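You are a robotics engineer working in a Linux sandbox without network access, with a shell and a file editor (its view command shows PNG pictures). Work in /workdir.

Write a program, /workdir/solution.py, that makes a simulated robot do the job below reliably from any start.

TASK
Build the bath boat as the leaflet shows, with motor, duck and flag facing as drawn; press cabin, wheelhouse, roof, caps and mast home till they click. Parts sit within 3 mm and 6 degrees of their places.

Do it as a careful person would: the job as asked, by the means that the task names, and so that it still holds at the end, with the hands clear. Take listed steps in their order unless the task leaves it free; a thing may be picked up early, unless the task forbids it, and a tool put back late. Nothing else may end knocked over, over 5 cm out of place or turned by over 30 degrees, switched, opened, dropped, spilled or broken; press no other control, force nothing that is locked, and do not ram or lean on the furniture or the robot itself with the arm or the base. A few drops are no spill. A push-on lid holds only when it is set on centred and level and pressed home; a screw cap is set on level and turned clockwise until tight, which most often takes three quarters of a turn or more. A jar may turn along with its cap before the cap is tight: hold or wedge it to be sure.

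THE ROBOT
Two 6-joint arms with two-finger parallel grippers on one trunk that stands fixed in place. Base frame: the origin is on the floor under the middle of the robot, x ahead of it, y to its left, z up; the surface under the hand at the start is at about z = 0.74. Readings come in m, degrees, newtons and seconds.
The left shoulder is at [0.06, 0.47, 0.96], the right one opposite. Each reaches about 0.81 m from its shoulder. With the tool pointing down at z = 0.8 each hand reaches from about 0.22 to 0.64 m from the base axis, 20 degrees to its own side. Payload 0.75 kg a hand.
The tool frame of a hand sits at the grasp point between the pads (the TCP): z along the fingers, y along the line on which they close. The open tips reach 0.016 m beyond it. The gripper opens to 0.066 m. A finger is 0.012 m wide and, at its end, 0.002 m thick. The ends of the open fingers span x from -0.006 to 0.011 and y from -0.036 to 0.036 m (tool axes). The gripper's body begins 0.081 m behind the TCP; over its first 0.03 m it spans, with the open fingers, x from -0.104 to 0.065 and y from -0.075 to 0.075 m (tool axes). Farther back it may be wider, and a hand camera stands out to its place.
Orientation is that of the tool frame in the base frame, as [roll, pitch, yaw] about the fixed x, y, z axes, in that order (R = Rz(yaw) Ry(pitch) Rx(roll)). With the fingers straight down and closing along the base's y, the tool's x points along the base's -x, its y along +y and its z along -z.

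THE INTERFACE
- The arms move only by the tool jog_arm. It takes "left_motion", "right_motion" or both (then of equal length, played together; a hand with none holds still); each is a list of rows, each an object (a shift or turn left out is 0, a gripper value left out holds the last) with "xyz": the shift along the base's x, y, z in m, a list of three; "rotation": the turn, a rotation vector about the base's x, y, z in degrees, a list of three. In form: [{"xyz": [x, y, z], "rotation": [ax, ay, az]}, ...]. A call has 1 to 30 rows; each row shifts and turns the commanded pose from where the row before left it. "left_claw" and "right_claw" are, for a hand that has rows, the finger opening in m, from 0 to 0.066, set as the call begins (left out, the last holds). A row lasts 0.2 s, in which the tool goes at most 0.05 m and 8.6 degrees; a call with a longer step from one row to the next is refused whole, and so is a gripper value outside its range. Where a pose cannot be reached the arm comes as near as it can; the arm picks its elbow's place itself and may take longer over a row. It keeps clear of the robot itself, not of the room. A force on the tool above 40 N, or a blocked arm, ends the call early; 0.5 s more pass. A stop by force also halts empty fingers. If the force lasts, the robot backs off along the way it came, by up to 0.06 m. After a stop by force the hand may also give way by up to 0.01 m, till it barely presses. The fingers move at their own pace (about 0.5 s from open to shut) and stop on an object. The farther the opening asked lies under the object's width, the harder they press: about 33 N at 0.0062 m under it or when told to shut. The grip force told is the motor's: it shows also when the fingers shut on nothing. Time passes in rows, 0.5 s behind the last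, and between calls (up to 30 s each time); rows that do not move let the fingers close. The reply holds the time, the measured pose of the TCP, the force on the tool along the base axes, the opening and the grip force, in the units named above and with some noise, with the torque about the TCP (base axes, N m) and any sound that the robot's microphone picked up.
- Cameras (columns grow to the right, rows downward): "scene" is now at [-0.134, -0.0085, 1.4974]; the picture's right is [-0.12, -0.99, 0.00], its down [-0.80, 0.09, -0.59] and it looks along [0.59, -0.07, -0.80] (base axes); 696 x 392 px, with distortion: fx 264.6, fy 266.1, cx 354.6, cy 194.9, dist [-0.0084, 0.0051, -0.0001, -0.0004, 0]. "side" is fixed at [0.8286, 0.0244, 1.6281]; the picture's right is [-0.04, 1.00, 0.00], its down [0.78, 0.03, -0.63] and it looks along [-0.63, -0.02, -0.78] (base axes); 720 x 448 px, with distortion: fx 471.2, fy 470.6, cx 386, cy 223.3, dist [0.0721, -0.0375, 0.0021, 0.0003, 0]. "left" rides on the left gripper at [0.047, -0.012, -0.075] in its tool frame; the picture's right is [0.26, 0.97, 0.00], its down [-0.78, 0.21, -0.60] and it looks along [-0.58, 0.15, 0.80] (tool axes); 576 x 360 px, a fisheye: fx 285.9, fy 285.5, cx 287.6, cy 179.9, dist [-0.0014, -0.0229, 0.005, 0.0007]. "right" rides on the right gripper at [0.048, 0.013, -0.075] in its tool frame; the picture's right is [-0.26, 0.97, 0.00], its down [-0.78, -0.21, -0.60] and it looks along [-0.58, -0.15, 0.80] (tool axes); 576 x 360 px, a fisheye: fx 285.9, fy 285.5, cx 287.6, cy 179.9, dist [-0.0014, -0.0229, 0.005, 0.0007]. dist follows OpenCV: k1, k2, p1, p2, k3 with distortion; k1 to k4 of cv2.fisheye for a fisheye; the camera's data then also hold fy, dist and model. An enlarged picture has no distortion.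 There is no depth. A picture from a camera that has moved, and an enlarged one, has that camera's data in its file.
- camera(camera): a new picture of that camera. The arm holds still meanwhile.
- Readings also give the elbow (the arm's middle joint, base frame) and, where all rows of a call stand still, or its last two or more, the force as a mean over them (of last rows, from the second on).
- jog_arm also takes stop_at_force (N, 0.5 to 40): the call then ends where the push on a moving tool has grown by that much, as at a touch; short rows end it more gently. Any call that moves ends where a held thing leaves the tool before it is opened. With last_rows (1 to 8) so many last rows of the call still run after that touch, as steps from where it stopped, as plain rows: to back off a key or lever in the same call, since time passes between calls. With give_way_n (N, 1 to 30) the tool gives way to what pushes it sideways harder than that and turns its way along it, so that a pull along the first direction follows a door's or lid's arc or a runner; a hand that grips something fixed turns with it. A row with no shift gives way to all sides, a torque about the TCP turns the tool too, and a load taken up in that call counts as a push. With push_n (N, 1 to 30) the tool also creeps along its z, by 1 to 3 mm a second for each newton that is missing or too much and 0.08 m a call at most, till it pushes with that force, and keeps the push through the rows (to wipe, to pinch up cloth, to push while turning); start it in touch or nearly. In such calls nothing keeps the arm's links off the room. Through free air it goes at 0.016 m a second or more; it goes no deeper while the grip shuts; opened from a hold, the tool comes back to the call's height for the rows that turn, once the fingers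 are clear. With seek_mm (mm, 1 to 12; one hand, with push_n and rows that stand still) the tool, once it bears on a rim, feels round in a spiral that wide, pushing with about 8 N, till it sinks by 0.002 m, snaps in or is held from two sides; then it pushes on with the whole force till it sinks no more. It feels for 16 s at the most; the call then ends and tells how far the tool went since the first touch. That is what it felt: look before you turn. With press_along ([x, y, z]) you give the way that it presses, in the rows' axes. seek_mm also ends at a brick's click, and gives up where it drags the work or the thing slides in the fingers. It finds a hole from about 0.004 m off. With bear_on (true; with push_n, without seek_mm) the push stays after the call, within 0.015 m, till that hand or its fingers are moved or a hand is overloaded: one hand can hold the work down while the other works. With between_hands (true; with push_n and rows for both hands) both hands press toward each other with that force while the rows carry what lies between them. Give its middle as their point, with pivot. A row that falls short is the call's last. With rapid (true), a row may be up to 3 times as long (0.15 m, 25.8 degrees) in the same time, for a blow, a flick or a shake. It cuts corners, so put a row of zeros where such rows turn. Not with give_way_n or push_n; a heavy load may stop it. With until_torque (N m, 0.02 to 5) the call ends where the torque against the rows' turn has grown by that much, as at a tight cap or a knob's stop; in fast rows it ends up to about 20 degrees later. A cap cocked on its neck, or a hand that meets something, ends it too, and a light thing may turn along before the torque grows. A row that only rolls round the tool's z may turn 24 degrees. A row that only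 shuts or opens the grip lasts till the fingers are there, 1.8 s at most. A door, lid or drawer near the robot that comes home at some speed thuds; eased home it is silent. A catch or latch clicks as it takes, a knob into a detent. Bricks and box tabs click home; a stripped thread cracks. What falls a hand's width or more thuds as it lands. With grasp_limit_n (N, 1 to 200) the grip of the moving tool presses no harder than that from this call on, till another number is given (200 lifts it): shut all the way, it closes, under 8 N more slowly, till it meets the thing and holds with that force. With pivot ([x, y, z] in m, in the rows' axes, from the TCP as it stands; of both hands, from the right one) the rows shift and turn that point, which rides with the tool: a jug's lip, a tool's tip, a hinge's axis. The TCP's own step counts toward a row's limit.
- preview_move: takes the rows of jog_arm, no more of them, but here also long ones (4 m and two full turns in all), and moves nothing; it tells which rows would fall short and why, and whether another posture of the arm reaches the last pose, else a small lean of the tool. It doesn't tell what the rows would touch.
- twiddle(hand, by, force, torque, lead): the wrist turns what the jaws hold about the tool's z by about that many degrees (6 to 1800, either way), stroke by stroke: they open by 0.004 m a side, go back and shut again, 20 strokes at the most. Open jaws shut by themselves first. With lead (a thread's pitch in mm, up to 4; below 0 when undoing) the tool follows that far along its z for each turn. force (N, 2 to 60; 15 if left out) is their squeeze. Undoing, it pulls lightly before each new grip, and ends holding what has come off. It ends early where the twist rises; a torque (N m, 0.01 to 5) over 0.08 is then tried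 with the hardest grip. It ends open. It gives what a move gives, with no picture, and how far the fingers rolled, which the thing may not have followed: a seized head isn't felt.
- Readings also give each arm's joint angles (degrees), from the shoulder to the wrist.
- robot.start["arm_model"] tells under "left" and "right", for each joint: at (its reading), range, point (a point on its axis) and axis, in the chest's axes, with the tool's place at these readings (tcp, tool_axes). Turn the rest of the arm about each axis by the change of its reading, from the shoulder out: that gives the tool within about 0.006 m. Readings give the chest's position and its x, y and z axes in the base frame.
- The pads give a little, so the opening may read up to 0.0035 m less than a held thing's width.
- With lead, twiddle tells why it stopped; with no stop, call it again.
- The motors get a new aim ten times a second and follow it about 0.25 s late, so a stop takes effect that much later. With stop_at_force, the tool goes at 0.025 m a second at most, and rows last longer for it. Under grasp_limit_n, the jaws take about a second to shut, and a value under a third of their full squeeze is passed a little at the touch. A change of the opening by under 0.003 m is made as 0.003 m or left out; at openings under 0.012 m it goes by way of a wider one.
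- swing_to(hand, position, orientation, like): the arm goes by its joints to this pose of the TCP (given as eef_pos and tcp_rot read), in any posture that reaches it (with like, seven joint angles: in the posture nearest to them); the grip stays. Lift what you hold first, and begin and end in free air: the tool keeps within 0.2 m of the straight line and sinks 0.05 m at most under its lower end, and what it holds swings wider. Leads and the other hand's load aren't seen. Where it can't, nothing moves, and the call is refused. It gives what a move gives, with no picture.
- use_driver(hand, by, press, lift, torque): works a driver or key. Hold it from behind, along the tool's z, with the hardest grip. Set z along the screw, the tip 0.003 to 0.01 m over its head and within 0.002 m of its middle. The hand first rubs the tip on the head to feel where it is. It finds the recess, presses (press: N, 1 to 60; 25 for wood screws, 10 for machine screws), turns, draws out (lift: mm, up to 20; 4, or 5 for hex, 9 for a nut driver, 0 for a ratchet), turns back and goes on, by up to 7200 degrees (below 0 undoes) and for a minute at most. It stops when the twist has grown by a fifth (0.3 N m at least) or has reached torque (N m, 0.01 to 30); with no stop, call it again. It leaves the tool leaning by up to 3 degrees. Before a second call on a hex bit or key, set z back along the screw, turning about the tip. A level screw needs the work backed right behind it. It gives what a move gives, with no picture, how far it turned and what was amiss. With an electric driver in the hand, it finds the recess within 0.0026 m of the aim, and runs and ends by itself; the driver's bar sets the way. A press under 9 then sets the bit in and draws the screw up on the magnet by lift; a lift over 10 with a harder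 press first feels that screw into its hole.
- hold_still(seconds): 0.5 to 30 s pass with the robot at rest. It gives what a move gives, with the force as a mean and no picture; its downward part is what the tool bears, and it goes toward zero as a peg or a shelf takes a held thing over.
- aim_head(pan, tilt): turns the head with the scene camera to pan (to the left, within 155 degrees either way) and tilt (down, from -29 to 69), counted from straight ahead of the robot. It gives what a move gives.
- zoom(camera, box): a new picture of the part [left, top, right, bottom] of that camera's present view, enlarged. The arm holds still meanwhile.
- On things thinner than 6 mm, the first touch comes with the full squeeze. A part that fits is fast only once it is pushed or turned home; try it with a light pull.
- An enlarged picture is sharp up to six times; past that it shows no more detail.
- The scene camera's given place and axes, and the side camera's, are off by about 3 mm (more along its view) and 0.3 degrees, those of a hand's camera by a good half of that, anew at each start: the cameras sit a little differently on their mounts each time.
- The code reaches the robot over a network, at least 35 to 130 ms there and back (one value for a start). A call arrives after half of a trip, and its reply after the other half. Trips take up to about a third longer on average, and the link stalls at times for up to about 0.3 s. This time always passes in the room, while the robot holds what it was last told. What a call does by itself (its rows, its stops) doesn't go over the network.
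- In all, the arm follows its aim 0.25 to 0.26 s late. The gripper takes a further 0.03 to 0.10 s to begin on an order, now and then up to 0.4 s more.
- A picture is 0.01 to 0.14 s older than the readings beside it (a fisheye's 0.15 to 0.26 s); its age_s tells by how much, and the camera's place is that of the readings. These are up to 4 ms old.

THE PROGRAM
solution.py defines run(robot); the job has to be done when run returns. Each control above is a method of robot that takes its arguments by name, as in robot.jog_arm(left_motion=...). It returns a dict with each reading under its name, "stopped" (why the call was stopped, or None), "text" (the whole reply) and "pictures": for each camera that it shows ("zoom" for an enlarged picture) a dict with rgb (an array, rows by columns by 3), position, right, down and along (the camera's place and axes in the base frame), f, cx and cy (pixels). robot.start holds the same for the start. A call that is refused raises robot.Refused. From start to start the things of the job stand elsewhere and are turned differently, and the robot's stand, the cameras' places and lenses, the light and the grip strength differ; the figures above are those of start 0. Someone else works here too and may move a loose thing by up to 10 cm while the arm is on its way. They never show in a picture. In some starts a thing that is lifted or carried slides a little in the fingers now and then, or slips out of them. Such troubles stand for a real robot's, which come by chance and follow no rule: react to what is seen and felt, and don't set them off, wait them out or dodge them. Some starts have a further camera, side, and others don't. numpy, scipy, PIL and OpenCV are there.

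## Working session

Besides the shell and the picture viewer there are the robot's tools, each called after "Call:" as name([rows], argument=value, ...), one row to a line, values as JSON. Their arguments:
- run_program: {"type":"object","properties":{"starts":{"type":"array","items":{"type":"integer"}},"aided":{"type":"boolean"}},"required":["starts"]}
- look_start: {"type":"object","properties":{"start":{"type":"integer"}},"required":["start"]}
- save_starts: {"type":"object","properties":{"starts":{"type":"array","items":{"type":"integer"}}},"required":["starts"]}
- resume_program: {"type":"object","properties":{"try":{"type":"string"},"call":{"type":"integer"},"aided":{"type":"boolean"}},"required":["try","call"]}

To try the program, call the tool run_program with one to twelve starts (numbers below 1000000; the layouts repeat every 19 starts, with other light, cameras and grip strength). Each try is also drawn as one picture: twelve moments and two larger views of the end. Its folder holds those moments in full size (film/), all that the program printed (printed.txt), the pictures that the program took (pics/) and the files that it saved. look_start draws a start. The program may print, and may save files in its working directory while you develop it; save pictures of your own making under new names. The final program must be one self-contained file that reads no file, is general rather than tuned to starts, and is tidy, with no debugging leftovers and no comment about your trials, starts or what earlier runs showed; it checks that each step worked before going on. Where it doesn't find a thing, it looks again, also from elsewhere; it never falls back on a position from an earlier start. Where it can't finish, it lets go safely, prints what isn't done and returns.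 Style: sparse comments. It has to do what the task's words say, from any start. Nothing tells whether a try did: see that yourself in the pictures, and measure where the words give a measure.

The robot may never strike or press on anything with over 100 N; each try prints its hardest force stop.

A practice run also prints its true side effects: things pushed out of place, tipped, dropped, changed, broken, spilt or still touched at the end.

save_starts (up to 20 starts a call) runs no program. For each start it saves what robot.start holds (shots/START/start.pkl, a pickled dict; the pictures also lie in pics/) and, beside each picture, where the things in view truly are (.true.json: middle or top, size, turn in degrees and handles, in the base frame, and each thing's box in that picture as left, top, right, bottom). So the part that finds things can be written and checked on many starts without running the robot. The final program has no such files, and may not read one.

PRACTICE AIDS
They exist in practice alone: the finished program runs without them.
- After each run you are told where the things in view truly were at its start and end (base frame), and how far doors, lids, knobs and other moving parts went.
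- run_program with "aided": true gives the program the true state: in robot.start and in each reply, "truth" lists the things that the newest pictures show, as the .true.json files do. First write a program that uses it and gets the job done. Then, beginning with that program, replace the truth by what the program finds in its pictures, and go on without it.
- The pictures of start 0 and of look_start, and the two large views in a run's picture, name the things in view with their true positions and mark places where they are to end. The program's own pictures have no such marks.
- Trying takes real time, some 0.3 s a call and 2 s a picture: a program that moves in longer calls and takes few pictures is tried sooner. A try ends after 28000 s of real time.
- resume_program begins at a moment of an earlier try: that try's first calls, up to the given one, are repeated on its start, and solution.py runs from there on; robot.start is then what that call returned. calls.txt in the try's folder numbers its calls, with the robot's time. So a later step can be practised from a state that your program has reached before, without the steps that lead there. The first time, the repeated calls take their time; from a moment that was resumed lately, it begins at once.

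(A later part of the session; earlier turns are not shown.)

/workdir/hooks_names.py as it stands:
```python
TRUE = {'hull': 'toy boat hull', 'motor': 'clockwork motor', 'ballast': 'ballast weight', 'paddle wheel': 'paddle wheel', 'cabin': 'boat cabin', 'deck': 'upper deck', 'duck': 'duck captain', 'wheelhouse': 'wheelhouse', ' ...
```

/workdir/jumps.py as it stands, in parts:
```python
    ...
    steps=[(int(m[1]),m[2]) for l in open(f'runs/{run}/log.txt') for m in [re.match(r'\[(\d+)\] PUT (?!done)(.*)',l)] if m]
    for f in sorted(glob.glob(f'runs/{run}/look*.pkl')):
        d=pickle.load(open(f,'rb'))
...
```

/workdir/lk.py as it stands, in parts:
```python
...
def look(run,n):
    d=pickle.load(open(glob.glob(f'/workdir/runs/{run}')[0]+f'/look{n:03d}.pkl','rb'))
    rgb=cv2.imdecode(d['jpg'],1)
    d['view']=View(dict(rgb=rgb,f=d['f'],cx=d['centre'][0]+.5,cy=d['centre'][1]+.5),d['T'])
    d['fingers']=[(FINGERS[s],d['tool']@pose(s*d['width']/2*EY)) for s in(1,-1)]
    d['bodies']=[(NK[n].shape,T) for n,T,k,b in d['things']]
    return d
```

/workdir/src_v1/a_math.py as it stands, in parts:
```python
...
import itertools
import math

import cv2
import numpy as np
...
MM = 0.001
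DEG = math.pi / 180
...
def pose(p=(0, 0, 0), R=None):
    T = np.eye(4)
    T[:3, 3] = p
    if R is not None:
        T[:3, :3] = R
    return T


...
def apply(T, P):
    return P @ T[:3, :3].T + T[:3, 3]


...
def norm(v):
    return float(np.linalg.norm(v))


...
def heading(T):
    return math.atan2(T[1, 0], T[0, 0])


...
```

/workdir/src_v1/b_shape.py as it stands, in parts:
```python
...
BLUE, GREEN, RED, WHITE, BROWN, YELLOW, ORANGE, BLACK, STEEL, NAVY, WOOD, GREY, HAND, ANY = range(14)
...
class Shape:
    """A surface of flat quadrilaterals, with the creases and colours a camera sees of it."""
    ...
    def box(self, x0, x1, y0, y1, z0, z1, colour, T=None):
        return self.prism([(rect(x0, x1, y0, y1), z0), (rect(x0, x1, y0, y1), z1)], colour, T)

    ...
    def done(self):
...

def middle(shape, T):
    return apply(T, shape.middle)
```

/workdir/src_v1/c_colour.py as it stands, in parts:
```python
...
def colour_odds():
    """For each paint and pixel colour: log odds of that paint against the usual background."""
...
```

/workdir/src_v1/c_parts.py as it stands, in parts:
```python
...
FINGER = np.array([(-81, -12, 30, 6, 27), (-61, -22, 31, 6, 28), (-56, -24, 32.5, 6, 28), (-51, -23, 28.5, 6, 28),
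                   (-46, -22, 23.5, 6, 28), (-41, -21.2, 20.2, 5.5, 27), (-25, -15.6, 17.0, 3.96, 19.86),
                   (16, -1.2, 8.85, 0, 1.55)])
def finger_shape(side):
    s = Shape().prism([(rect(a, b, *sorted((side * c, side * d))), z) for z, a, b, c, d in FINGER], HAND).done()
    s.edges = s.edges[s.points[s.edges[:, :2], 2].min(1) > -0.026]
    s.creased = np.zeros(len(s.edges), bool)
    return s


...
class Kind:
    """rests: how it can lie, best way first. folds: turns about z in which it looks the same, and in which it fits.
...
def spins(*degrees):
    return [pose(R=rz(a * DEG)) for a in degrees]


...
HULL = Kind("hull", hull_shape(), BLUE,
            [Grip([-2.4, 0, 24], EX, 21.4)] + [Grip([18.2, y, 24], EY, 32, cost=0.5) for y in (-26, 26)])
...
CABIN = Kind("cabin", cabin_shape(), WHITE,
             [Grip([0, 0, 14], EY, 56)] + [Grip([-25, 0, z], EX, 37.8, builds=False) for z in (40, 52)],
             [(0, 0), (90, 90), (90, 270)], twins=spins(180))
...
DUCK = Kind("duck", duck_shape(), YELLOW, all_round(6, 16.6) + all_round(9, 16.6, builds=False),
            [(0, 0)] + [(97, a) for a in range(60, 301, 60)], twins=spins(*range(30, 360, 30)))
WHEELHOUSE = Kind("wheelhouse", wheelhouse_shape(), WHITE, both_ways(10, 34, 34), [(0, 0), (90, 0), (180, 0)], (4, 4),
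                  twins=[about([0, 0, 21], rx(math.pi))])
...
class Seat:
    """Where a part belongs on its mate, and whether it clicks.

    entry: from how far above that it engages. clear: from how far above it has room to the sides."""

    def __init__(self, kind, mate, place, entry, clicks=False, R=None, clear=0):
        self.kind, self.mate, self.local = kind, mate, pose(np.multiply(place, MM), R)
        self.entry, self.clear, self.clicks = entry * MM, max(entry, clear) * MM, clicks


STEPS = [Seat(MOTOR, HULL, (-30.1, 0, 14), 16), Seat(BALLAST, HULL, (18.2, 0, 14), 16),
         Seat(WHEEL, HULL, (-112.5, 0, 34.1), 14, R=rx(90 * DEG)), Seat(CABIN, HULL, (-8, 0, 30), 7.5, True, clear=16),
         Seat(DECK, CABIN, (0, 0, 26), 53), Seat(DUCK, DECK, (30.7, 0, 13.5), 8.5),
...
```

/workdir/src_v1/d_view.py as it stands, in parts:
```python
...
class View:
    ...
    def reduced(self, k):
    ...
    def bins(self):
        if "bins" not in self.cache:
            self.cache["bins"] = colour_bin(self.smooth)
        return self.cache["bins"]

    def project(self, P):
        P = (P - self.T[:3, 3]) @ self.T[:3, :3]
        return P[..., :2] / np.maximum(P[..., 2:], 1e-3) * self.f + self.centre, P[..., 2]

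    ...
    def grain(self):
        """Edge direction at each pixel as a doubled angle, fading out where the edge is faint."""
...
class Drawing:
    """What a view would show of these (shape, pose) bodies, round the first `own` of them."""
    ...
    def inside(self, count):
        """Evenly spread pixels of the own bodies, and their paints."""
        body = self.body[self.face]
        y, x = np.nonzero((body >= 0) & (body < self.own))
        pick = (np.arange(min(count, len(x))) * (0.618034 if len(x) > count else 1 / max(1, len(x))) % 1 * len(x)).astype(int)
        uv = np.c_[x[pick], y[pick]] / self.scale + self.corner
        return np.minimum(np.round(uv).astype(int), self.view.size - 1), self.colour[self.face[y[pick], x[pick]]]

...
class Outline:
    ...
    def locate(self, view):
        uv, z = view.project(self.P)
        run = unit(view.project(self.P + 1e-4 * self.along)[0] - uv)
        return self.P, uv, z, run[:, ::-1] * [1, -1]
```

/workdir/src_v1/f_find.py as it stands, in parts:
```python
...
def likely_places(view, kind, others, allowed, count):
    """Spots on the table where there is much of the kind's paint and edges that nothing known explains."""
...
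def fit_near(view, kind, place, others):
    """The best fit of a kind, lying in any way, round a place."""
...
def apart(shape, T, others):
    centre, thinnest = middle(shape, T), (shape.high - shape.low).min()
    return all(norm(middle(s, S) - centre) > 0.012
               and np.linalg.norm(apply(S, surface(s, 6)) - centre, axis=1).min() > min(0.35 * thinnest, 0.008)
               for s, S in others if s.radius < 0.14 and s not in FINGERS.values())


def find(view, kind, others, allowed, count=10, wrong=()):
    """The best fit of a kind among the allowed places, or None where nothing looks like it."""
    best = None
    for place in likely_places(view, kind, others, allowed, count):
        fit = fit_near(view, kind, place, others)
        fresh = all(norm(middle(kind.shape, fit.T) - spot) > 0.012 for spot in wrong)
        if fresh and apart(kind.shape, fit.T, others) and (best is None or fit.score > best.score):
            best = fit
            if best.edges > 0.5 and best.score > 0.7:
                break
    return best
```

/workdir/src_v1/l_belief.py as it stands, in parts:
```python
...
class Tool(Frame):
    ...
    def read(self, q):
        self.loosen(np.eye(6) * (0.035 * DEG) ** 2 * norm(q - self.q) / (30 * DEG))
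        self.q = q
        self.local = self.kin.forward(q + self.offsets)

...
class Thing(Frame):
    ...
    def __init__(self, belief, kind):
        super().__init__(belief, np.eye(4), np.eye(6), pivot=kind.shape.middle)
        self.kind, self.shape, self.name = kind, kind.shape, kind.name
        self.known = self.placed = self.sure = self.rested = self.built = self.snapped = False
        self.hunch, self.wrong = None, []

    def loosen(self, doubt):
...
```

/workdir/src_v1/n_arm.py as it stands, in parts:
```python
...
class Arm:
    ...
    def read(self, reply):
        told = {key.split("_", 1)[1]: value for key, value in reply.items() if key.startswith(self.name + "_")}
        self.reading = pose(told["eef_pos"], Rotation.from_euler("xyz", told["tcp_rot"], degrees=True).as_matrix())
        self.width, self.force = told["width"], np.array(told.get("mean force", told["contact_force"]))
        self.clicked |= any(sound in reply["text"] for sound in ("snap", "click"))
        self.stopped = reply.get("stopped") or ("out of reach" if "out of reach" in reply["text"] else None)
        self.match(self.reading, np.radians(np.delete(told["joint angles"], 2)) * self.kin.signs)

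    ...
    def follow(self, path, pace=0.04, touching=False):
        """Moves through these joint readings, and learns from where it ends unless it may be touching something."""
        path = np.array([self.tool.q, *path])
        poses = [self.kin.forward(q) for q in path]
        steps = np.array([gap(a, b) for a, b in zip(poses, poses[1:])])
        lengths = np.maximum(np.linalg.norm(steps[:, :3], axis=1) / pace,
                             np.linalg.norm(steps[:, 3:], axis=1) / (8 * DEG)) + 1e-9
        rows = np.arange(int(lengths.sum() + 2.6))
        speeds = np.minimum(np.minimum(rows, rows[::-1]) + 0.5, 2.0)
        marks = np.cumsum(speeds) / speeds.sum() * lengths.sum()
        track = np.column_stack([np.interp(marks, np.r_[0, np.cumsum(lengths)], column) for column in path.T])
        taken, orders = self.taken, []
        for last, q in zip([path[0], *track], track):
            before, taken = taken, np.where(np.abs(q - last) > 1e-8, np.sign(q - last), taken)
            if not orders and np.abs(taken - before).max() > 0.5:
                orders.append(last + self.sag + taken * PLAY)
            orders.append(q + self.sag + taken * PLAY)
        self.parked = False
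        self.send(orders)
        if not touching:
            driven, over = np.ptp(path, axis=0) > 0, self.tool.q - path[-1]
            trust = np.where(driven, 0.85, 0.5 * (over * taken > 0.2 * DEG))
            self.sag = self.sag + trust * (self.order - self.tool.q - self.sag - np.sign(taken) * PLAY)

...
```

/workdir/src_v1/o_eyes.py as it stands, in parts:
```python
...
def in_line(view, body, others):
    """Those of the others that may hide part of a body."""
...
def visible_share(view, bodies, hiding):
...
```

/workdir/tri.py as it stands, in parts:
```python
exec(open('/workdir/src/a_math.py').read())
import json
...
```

```bash
cd /workdir; export OMP_NUM_THREADS=1 OPENBLAS_NUM_THREADS=1
python - <<'E'
import re
def sub(f,a,b,n=1):
    s=open(f).read(); assert s.count(a)>=1,(f,a); open(f,'w').write(s.replace(a,b) if n==0 else s.replace(a,b,n))
sub('src/a_math.py','import math\n','import math\nimport re\n')
sub('src/b_shape.py','''def middle(shape, T):''','''def merged(bodies):
    whole = Shape()
    for k, (shape, T) in enumerate(bodies):
        whole.corners += list(apply(T, shape.points)[shape.quads] / MM)
        whole.colours += shape.colours.tolist()
        whole.keys += [(k, patch) for patch in shape.patches.tolist()]
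    return whole


def middle(shape, T):''')
sub('src/c_parts.py','''in FINGER], HAND).done()
''','''in FINGER], HAND)
    s.box(-22, 5, *sorted((side * 6, side * 28)), -81, -56, HAND).done()
''')
sub('src/c_parts.py','''    entry: from how far above that it engages. clear: from how far above it has room to the sides."""

    def __init__(self, kind, mate, place, entry, clicks=False, R=None, clear=0):
        self.kind, self.mate, self.local = kind, mate, pose(np.multiply(place, MM), R)
        self.entry, self.clear, self.clicks = entry * MM, max(entry, clear) * MM, clicks
''','''    Heights above that: entry, where it first touches; caught, where it is surely in; clear, where it has room."""

    def __init__(self, kind, mate, place, entry, clicks=False, R=None, clear=0, bite=2.8):
        self.kind, self.mate, self.local, self.clicks = kind, mate, pose(np.multiply(place, MM), R), clicks
        self.entry, self.caught, self.clear = entry * MM, (entry - bite) * MM, max(entry, clear) * MM
''')
sub('src/c_parts.py','''Seat(CABIN, HULL, (-8, 0, 30), 7.5, True, clear=16),''','''Seat(CABIN, HULL, (-8, 0, 30), 7.5, True, clear=16, bite=4.3),''')
sub('src/c_parts.py','''range(60, 301, 60)], twins=spins(*range(30, 360, 30)))''','''range(60, 301, 60)])''')
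sub('src/c_parts.py','''WHEELHOUSE = Kind(''','''DUCK_TURNS = spins(*range(0, 360, 5))
WHEELHOUSE = Kind(''')
sub('src/f_find.py','''    best = None
    for place in likely_places(view, kind, others, allowed, count):
        fit = fit_near(view, kind, place, others)
        fresh = all(norm(middle(kind.shape, fit.T) - spot) > 0.012 for spot in wrong)
        if fresh and apart(kind.shape, fit.T, others) and (best is None or fit.score > best.score):
            best = fit
            if best.edges > 0.5 and best.score > 0.7:
                break
    return best
''','''    best, highest = None, -np.inf
    for place in likely_places(view, kind, others, allowed, count):
        fit = fit_near(view, kind, place, others)
        score = fit.score - 0.3 * sum(norm(middle(kind.shape, fit.T) - spot) < 0.012 for spot in wrong)
        if score > highest and apart(kind.shape, fit.T, others):
            best, highest = fit, score
            if fit.edges > 0.5 and score > 0.7:
                break
    return best


def beak_evidence(view, T, others):
    """For each turn of the duck about its axis: how well a beak there suits the picture."""
    small = view.reduced(view.f / view.project(middle(DUCK.shape, T))[1] / 2400)
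    odds, evidence = colour_odds()[[ORANGE, YELLOW]][:, small.bins()], []
    for turn in DUCK_TURNS:
        drawing = Drawing(small, [(DUCK.shape, T @ turn)] + others, 1, 150)
        outline = drawing.outline(500)
        _, uv, _, across = outline.locate(small)
        x, y = uv.round().astype(int).T
        edges = (small.grain()[y, x] * (across[:, 0] - 1j * across[:, 1]) ** 2).real - 0.3
        spots, paints = drawing.inside(3000)
        orange, yellow = odds[:, spots[:, 1], spots[:, 0]]
        evidence.append((edges @ (outline.colours == ORANGE).any(1) / max(len(uv), 100),
                         (orange - np.maximum(yellow, 0)) @ (paints == ORANGE) / max(len(spots), 1000)))
    return np.array(evidence)
''')
sub('src/l_belief.py','''        self.hunch, self.wrong = None, []
''','''        self.hunch, self.wrong, self.facing = None, [], 0.0

    def rides_on(self, other):
        return self.parent is other or (isinstance(self.parent, Thing) and self.parent.rides_on(other))
''')
sub('src/n_arm.py','''        self.clicked |= any(sound in reply["text"] for sound in ("snap", "click"))
''','''        for sound in re.findall(r"\\b(snap|click|pop)\\b", reply["text"]):
            self.clicked = sound != "pop"
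''')
sub('src/n_arm.py','''and learns from where it ends unless it may be touching something."""''','''and learns from where it ends unless it has landed on something."""''')
sub('src/n_arm.py','''        if not touching:
''','''        if not touching or self.reading[2, 3] < poses[-1][2, 3] + 0.001:
''')
sub('src/n_arm.py','0.985 *','0.97 *')
E
grep -h "heard" runs/017*/log.txt | sed 's/^\[[0-9]*\]//' | sort | uniq -c | sort -rn | head
cat > t.py <<'E'
from lk import *
for run in ['017_start0','017_start12','017_start3','017_start7','016_start10']:
    n=0; print(run)
    for f in sorted(glob.glob(f'runs/{run}/look*.pkl')):
        k=int(f[-7:-4]); d=look(run,k); v=d['view']
        i=[t[0] for t in d['things']].index('duck'); name,T,known,built=d['things'][i]
        if not known or built or norm(middle(DUCK.shape,T)-v.T[:3,3])>0.31: continue
        others=in_line(v,(DUCK.shape,T),d['fingers']+[b for j,b in enumerate(d['bodies']) if j!=i and d['things'][j][2]])
        sh=visible_share(v,[(DUCK.shape,T)],others)
        if sh<0.3: continue
        tr=[u for u in d['truth'] or [] if u['name']=='duck captain']
        t=time.time(); ev=beak_evidence(v,T,others); t=time.time()-t
        yaw=heading(T)/DEG+np.arange(72)*5
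        def res(e):
            b=e.argmax(); far=np.abs((np.arange(72)-b+36)%72-36)>4
            return f"{((yaw[b]-tr[0]['yaw']+180)%360-180) if tr else 999:5.0f} m{e[b]-e[far].max():.3f} top{e[b]:.3f}"
        cam=v.T[:3,3]-T[:3,3]; face=((math.atan2(cam[1],cam[0])/DEG-tr[0]['yaw']+180)%360-180) if tr else 999
        print(k,f"d{norm(cam):.2f} sh{sh:.1f} held{int(d['held']==i)} face{face:5.0f} bel{((yaw[0]-tr[0]['yaw']+180)%360-180) if tr else 999:5.0f} | E",res(ev[:,0]),'| P',res(ev[:,1]),'| S',res(ev.sum(1)),f'{t:.1f}s')
        n+=1
        if n>11: break
E
python t.py
```

```text
     13     TEXT None ['heard: snap']
      1     TEXT None ['heard: snap, pop']
      1     TEXT None ['heard: snap', 'stops so far: 1, the hardest at 40 N']
017_start0
2 d0.24 sh1.0 held0 face -160 bel    0 | E     0 m0.014 top0.016 | P     0 m0.057 top-0.105 | S     0 m0.075 top-0.089 0.3s
3 d0.31 sh1.0 held0 face  -17 bel  151 | E   151 m0.000 top0.000 | P     1 m0.038 top0.038 | S     1 m0.035 top0.035 0.1s
36 d0.21 sh1.0 held0 face   92 bel  -93 | E     2 m0.018 top0.022 | P     2 m0.030 top0.030 | S     2 m0.052 top0.052 0.2s
37 d0.20 sh0.9 held0 face   91 bel  -93 | E     2 m0.015 top0.023 | P    -3 m0.039 top0.065 | S     2 m0.027 top0.073 0.2s
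38 d0.22 sh1.0 held0 face   92 bel  -93 | E     2 m0.016 top0.020 | P     2 m0.031 top0.031 | S     2 m0.051 top0.051 0.2s
45 d0.25 sh0.3 held0 face   33 bel  -93 | E  -123 m0.005 top0.005 | P    -8 m0.000 top0.000 | S    -8 m0.000 top0.000 0.2s
50 d0.21 sh1.0 held0 face   32 bel  -93 | E     2 m0.007 top0.009 | P     2 m0.074 top0.074 | S     2 m0.083 top0.083 0.2s
51 d0.20 sh1.0 held0 face   32 bel  -93 | E     2 m0.005 top0.007 | P     7 m0.075 top0.075 | S     2 m0.072 top0.072 0.2s
63 d0.21 sh1.0 held0 face   80 bel  -93 | E     2 m0.006 top0.006 | P   -93 m0.007 top0.000 | S   -93 m0.001 top0.000 0.2s
64 d0.20 sh1.0 held0 face   80 bel  -93 | E     2 m0.028 top0.028 | P    -3 m0.002 top0.002 | S     2 m0.029 top0.029 0.2s
73 d0.29 sh1.0 held0 face   37 bel  -93 | E  -173 m0.002 top0.002 | P     7 m0.047 top0.047 | S     2 m0.038 top0.038 0.1s
75 d0.19 sh0.8 held0 face   72 bel  -93 | E     2 m0.021 top0.021 | P     2 m0.049 top0.049 | S     2 m0.069 top0.069 0.2s
017_start12
4 d0.23 sh1.0 held0 face  125 bel    0 | E     0 m0.061 top0.062 | P     0 m0.341 top0.126 | S     0 m0.465 top0.189 0.2s
5 d0.26 sh1.0 held0 face  -10 bel    0 | E    -5 m0.024 top0.024 | P     0 m0.143 top0.143 | S     0 m0.162 top0.162 0.1s
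24 d0.15 sh1.0 held0 face  -76 bel    0 | E     0 m0.078 top0.077 | P     0 m0.441 top0.213 | S     0 m0.599 top0.290 0.2s
25 d0.13 sh1.0 held0 face  -88 bel    0 | E     0 m0.045 top0.056 | P     0 m0.447 top0.186 | S     0 m0.546 top0.242 0.2s
52 d0.20 sh1.0 held0 face -141 bel    0 | E    15 m0.000 top0.000 | P    25 m0.000 top0.000 | S    25 m0.000 top0.000 0.2s
53 d0.18 sh1.0 held0 face -141 bel    0 | E    15 m0.002 top0.003 | P    25 m0.000 top0.000 | S    25 m0.000 top0.000 0.2s
58 d0.14 sh1.0 held0 face  164 bel    0 | E     0 m0.036 top0.027 | P     0 m0.137 top-0.017 | S     0 m0.173 top0.010 0.2s
59 d0.12 sh1.0 held0 face  162 bel    0 | E     5 m0.022 top0.019 | P    -5 m0.041 top-0.090 | S     0 m0.037 top-0.085 0.2s
60 d0.10 sh1.0 held1 face  167 bel    0 | E    35 m0.003 top0.025 | P   -20 m0.040 top-0.016 | S   -15 m0.021 top-0.019 0.3s
61 d0.10 sh1.0 held1 face  165 bel    0 | E    35 m0.002 top0.019 | P   -20 m0.041 top-0.012 | S   -20 m0.021 top-0.018 0.3s
62 d0.10 sh1.0 held1 face  163 bel   -0 | E    65 m0.009 top0.018 | P   -15 m0.032 top-0.013 | S   -15 m0.024 top-0.013 0.3s
63 d0.13 sh1.0 held0 face  161 bel    0 | E   -20 m0.014 top0.004 | P   -60 m0.034 top-0.103 | S   -60 m0.011 top-0.134 0.3s
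017_start3
2 d0.28 sh1.0 held0 face   94 bel  -82 | E   -52 m0.000 top0.000 | P     3 m0.062 top0.062 | S     3 m0.053 top0.053 0.1s
4 d0.23 sh0.9 held0 face -112 bel  -19 | E  -109 m0.006 top0.014 | P    -9 m0.039 top-0.001 | S    -9 m0.039 top-0.001 0.2s
5 d0.31 sh1.0 held0 face  -75 bel  113 | E   138 m0.005 top0.005 | P    -2 m0.071 top0.071 | S    -2 m0.040 top0.040 0.1s
35 d0.15 sh0.7 held0 face -148 bel  113 | E    63 m0.001 top0.001 | P   -77 m0.000 top0.000 | S   -77 m0.000 top0.000 0.1s
36 d0.13 sh0.7 held0 face -145 bel  113 | E   -92 m0.000 top0.000 | P   -87 m0.000 top0.000 | S   -87 m0.000 top0.000 0.1s
45 d0.18 sh0.8 held0 face   65 bel  -70 | E  -115 m0.011 top0.011 | P     0 m0.001 top0.001 | S     0 m0.001 top0.001 0.2s
46 d0.16 sh0.8 held0 face   65 bel  -71 | E  -116 m0.010 top0.011 | P    -6 m0.001 top0.001 | S    -6 m0.001 top0.001 0.2s
56 d0.23 sh1.0 held0 face    5 bel  -70 | E     5 m0.002 top0.002 | P    -0 m0.123 top0.123 | S    -0 m0.123 top0.123 0.2s
57 d0.22 sh0.9 held0 face    3 bel  -70 | E     0 m0.034 top0.034 | P     0 m0.126 top0.126 | S     0 m0.159 top0.159 0.2s
59 d0.15 sh0.6 held0 face  150 bel  -70 | E   -60 m0.000 top0.000 | P   -55 m0.000 top0.000 | S   -55 m0.000 top0.000 0.2s
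61 d0.18 sh1.0 held0 face  174 bel  -70 | E   -25 m0.000 top0.000 | P   -15 m0.005 top0.000 | S   -15 m0.005 top0.000 0.2s
62 d0.17 sh1.0 held0 face  174 bel  -70 | E    40 m0.002 top0.002 | P   -20 m0.000 top0.000 | S   -20 m0.000 top0.000 0.2s
017_start7
5 d0.26 sh1.0 held0 face  -95 bel   93 | E  -117 m0.003 top0.005 | P    83 m0.034 top-0.035 | S    88 m0.024 top-0.044 0.1s
21 d0.20 sh1.0 held0 face    4 bel -175 | E    -0 m0.000 top0.000 | P    -0 m0.116 top0.116 | S    -0 m0.117 top0.117 0.2s
22 d0.19 sh1.0 held0 face    3 bel -175 | E     0 m0.003 top0.010 | P     0 m0.122 top0.122 | S     0 m0.132 top0.132 0.2s
47 d0.22 sh1.0 held0 face  148 bel -174 | E   -59 m0.000 top0.000 | P   -44 m0.000 top0.000 | S   -44 m0.000 top0.000 0.2s
48 d0.21 sh1.0 held0 face  147 bel -173 | E    -8 m0.000 top0.001 | P   -43 m0.000 top0.000 | S   -43 m0.000 top0.000 0.2s
74 d0.14 sh1.0 held0 face -143 bel   -1 | E    -1 m0.042 top0.034 | P     4 m0.150 top-0.017 | S    -1 m0.184 top0.014 0.2s
75 d0.14 sh1.0 held0 face   56 bel   -1 | E    -1 m0.005 top0.005 | P    -1 m0.269 top0.096 | S    -1 m0.290 top0.101 0.2s
76 d0.13 sh1.0 held0 face   62 bel   -0 | E    -0 m0.001 top0.010 | P    -0 m0.142 top0.025 | S    -0 m0.162 top0.035 0.2s
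77 d0.10 sh1.0 held1 face   64 bel   -1 | E   -51 m0.011 top0.025 | P    -1 m0.137 top0.107 | S    -1 m0.115 top0.095 0.3s
78 d0.10 sh1.0 held1 face   64 bel   -1 | E   -51 m0.007 top0.027 | P    -1 m0.128 top0.123 | S    -1 m0.109 top0.112 0.3s
79 d0.10 sh1.0 held1 face   65 bel   -1 | E   -51 m0.018 top0.029 | P    -1 m0.129 top0.122 | S    -1 m0.108 top0.112 0.3s
80 d0.13 sh1.0 held0 face   61 bel   -0 | E  -115 m0.007 top-0.024 | P   105 m0.015 top-0.001 | S  -125 m0.002 top-0.053 0.3s
016_start10
1 d0.28 sh1.0 held0 face   88 bel    1 | E     1 m0.025 top0.029 | P     1 m0.211 top0.105 | S     1 m0.274 top0.134 0.2s
2 d0.29 sh1.0 held0 face -106 bel   88 | E    -2 m0.011 top0.011 | P     3 m0.017 top0.017 | S     3 m0.021 top0.021 0.2s
5 d0.31 sh1.0 held0 face   54 bel -123 | E     7 m0.030 top0.030 | P     7 m0.118 top0.118 | S     7 m0.148 top0.148 0.1s
22 d0.19 sh1.0 held0 face  -91 bel    0 | E     0 m0.051 top0.050 | P     0 m0.282 top0.126 | S     0 m0.357 top0.176 0.2s
23 d0.18 sh1.0 held0 face -102 bel    0 | E     0 m0.045 top0.049 | P     0 m0.312 top0.135 | S     0 m0.417 top0.184 0.2s
24 d0.17 sh1.0 held0 face -102 bel    0 | E     0 m0.049 top0.047 | P     0 m0.292 top0.135 | S     0 m0.364 top0.182 0.2s
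33 d0.20 sh0.8 held0 face  -88 bel   -0 | E    -5 m0.029 top0.033 | P    -0 m0.025 top0.025 | S    -0 m0.052 top0.052 0.2s
```

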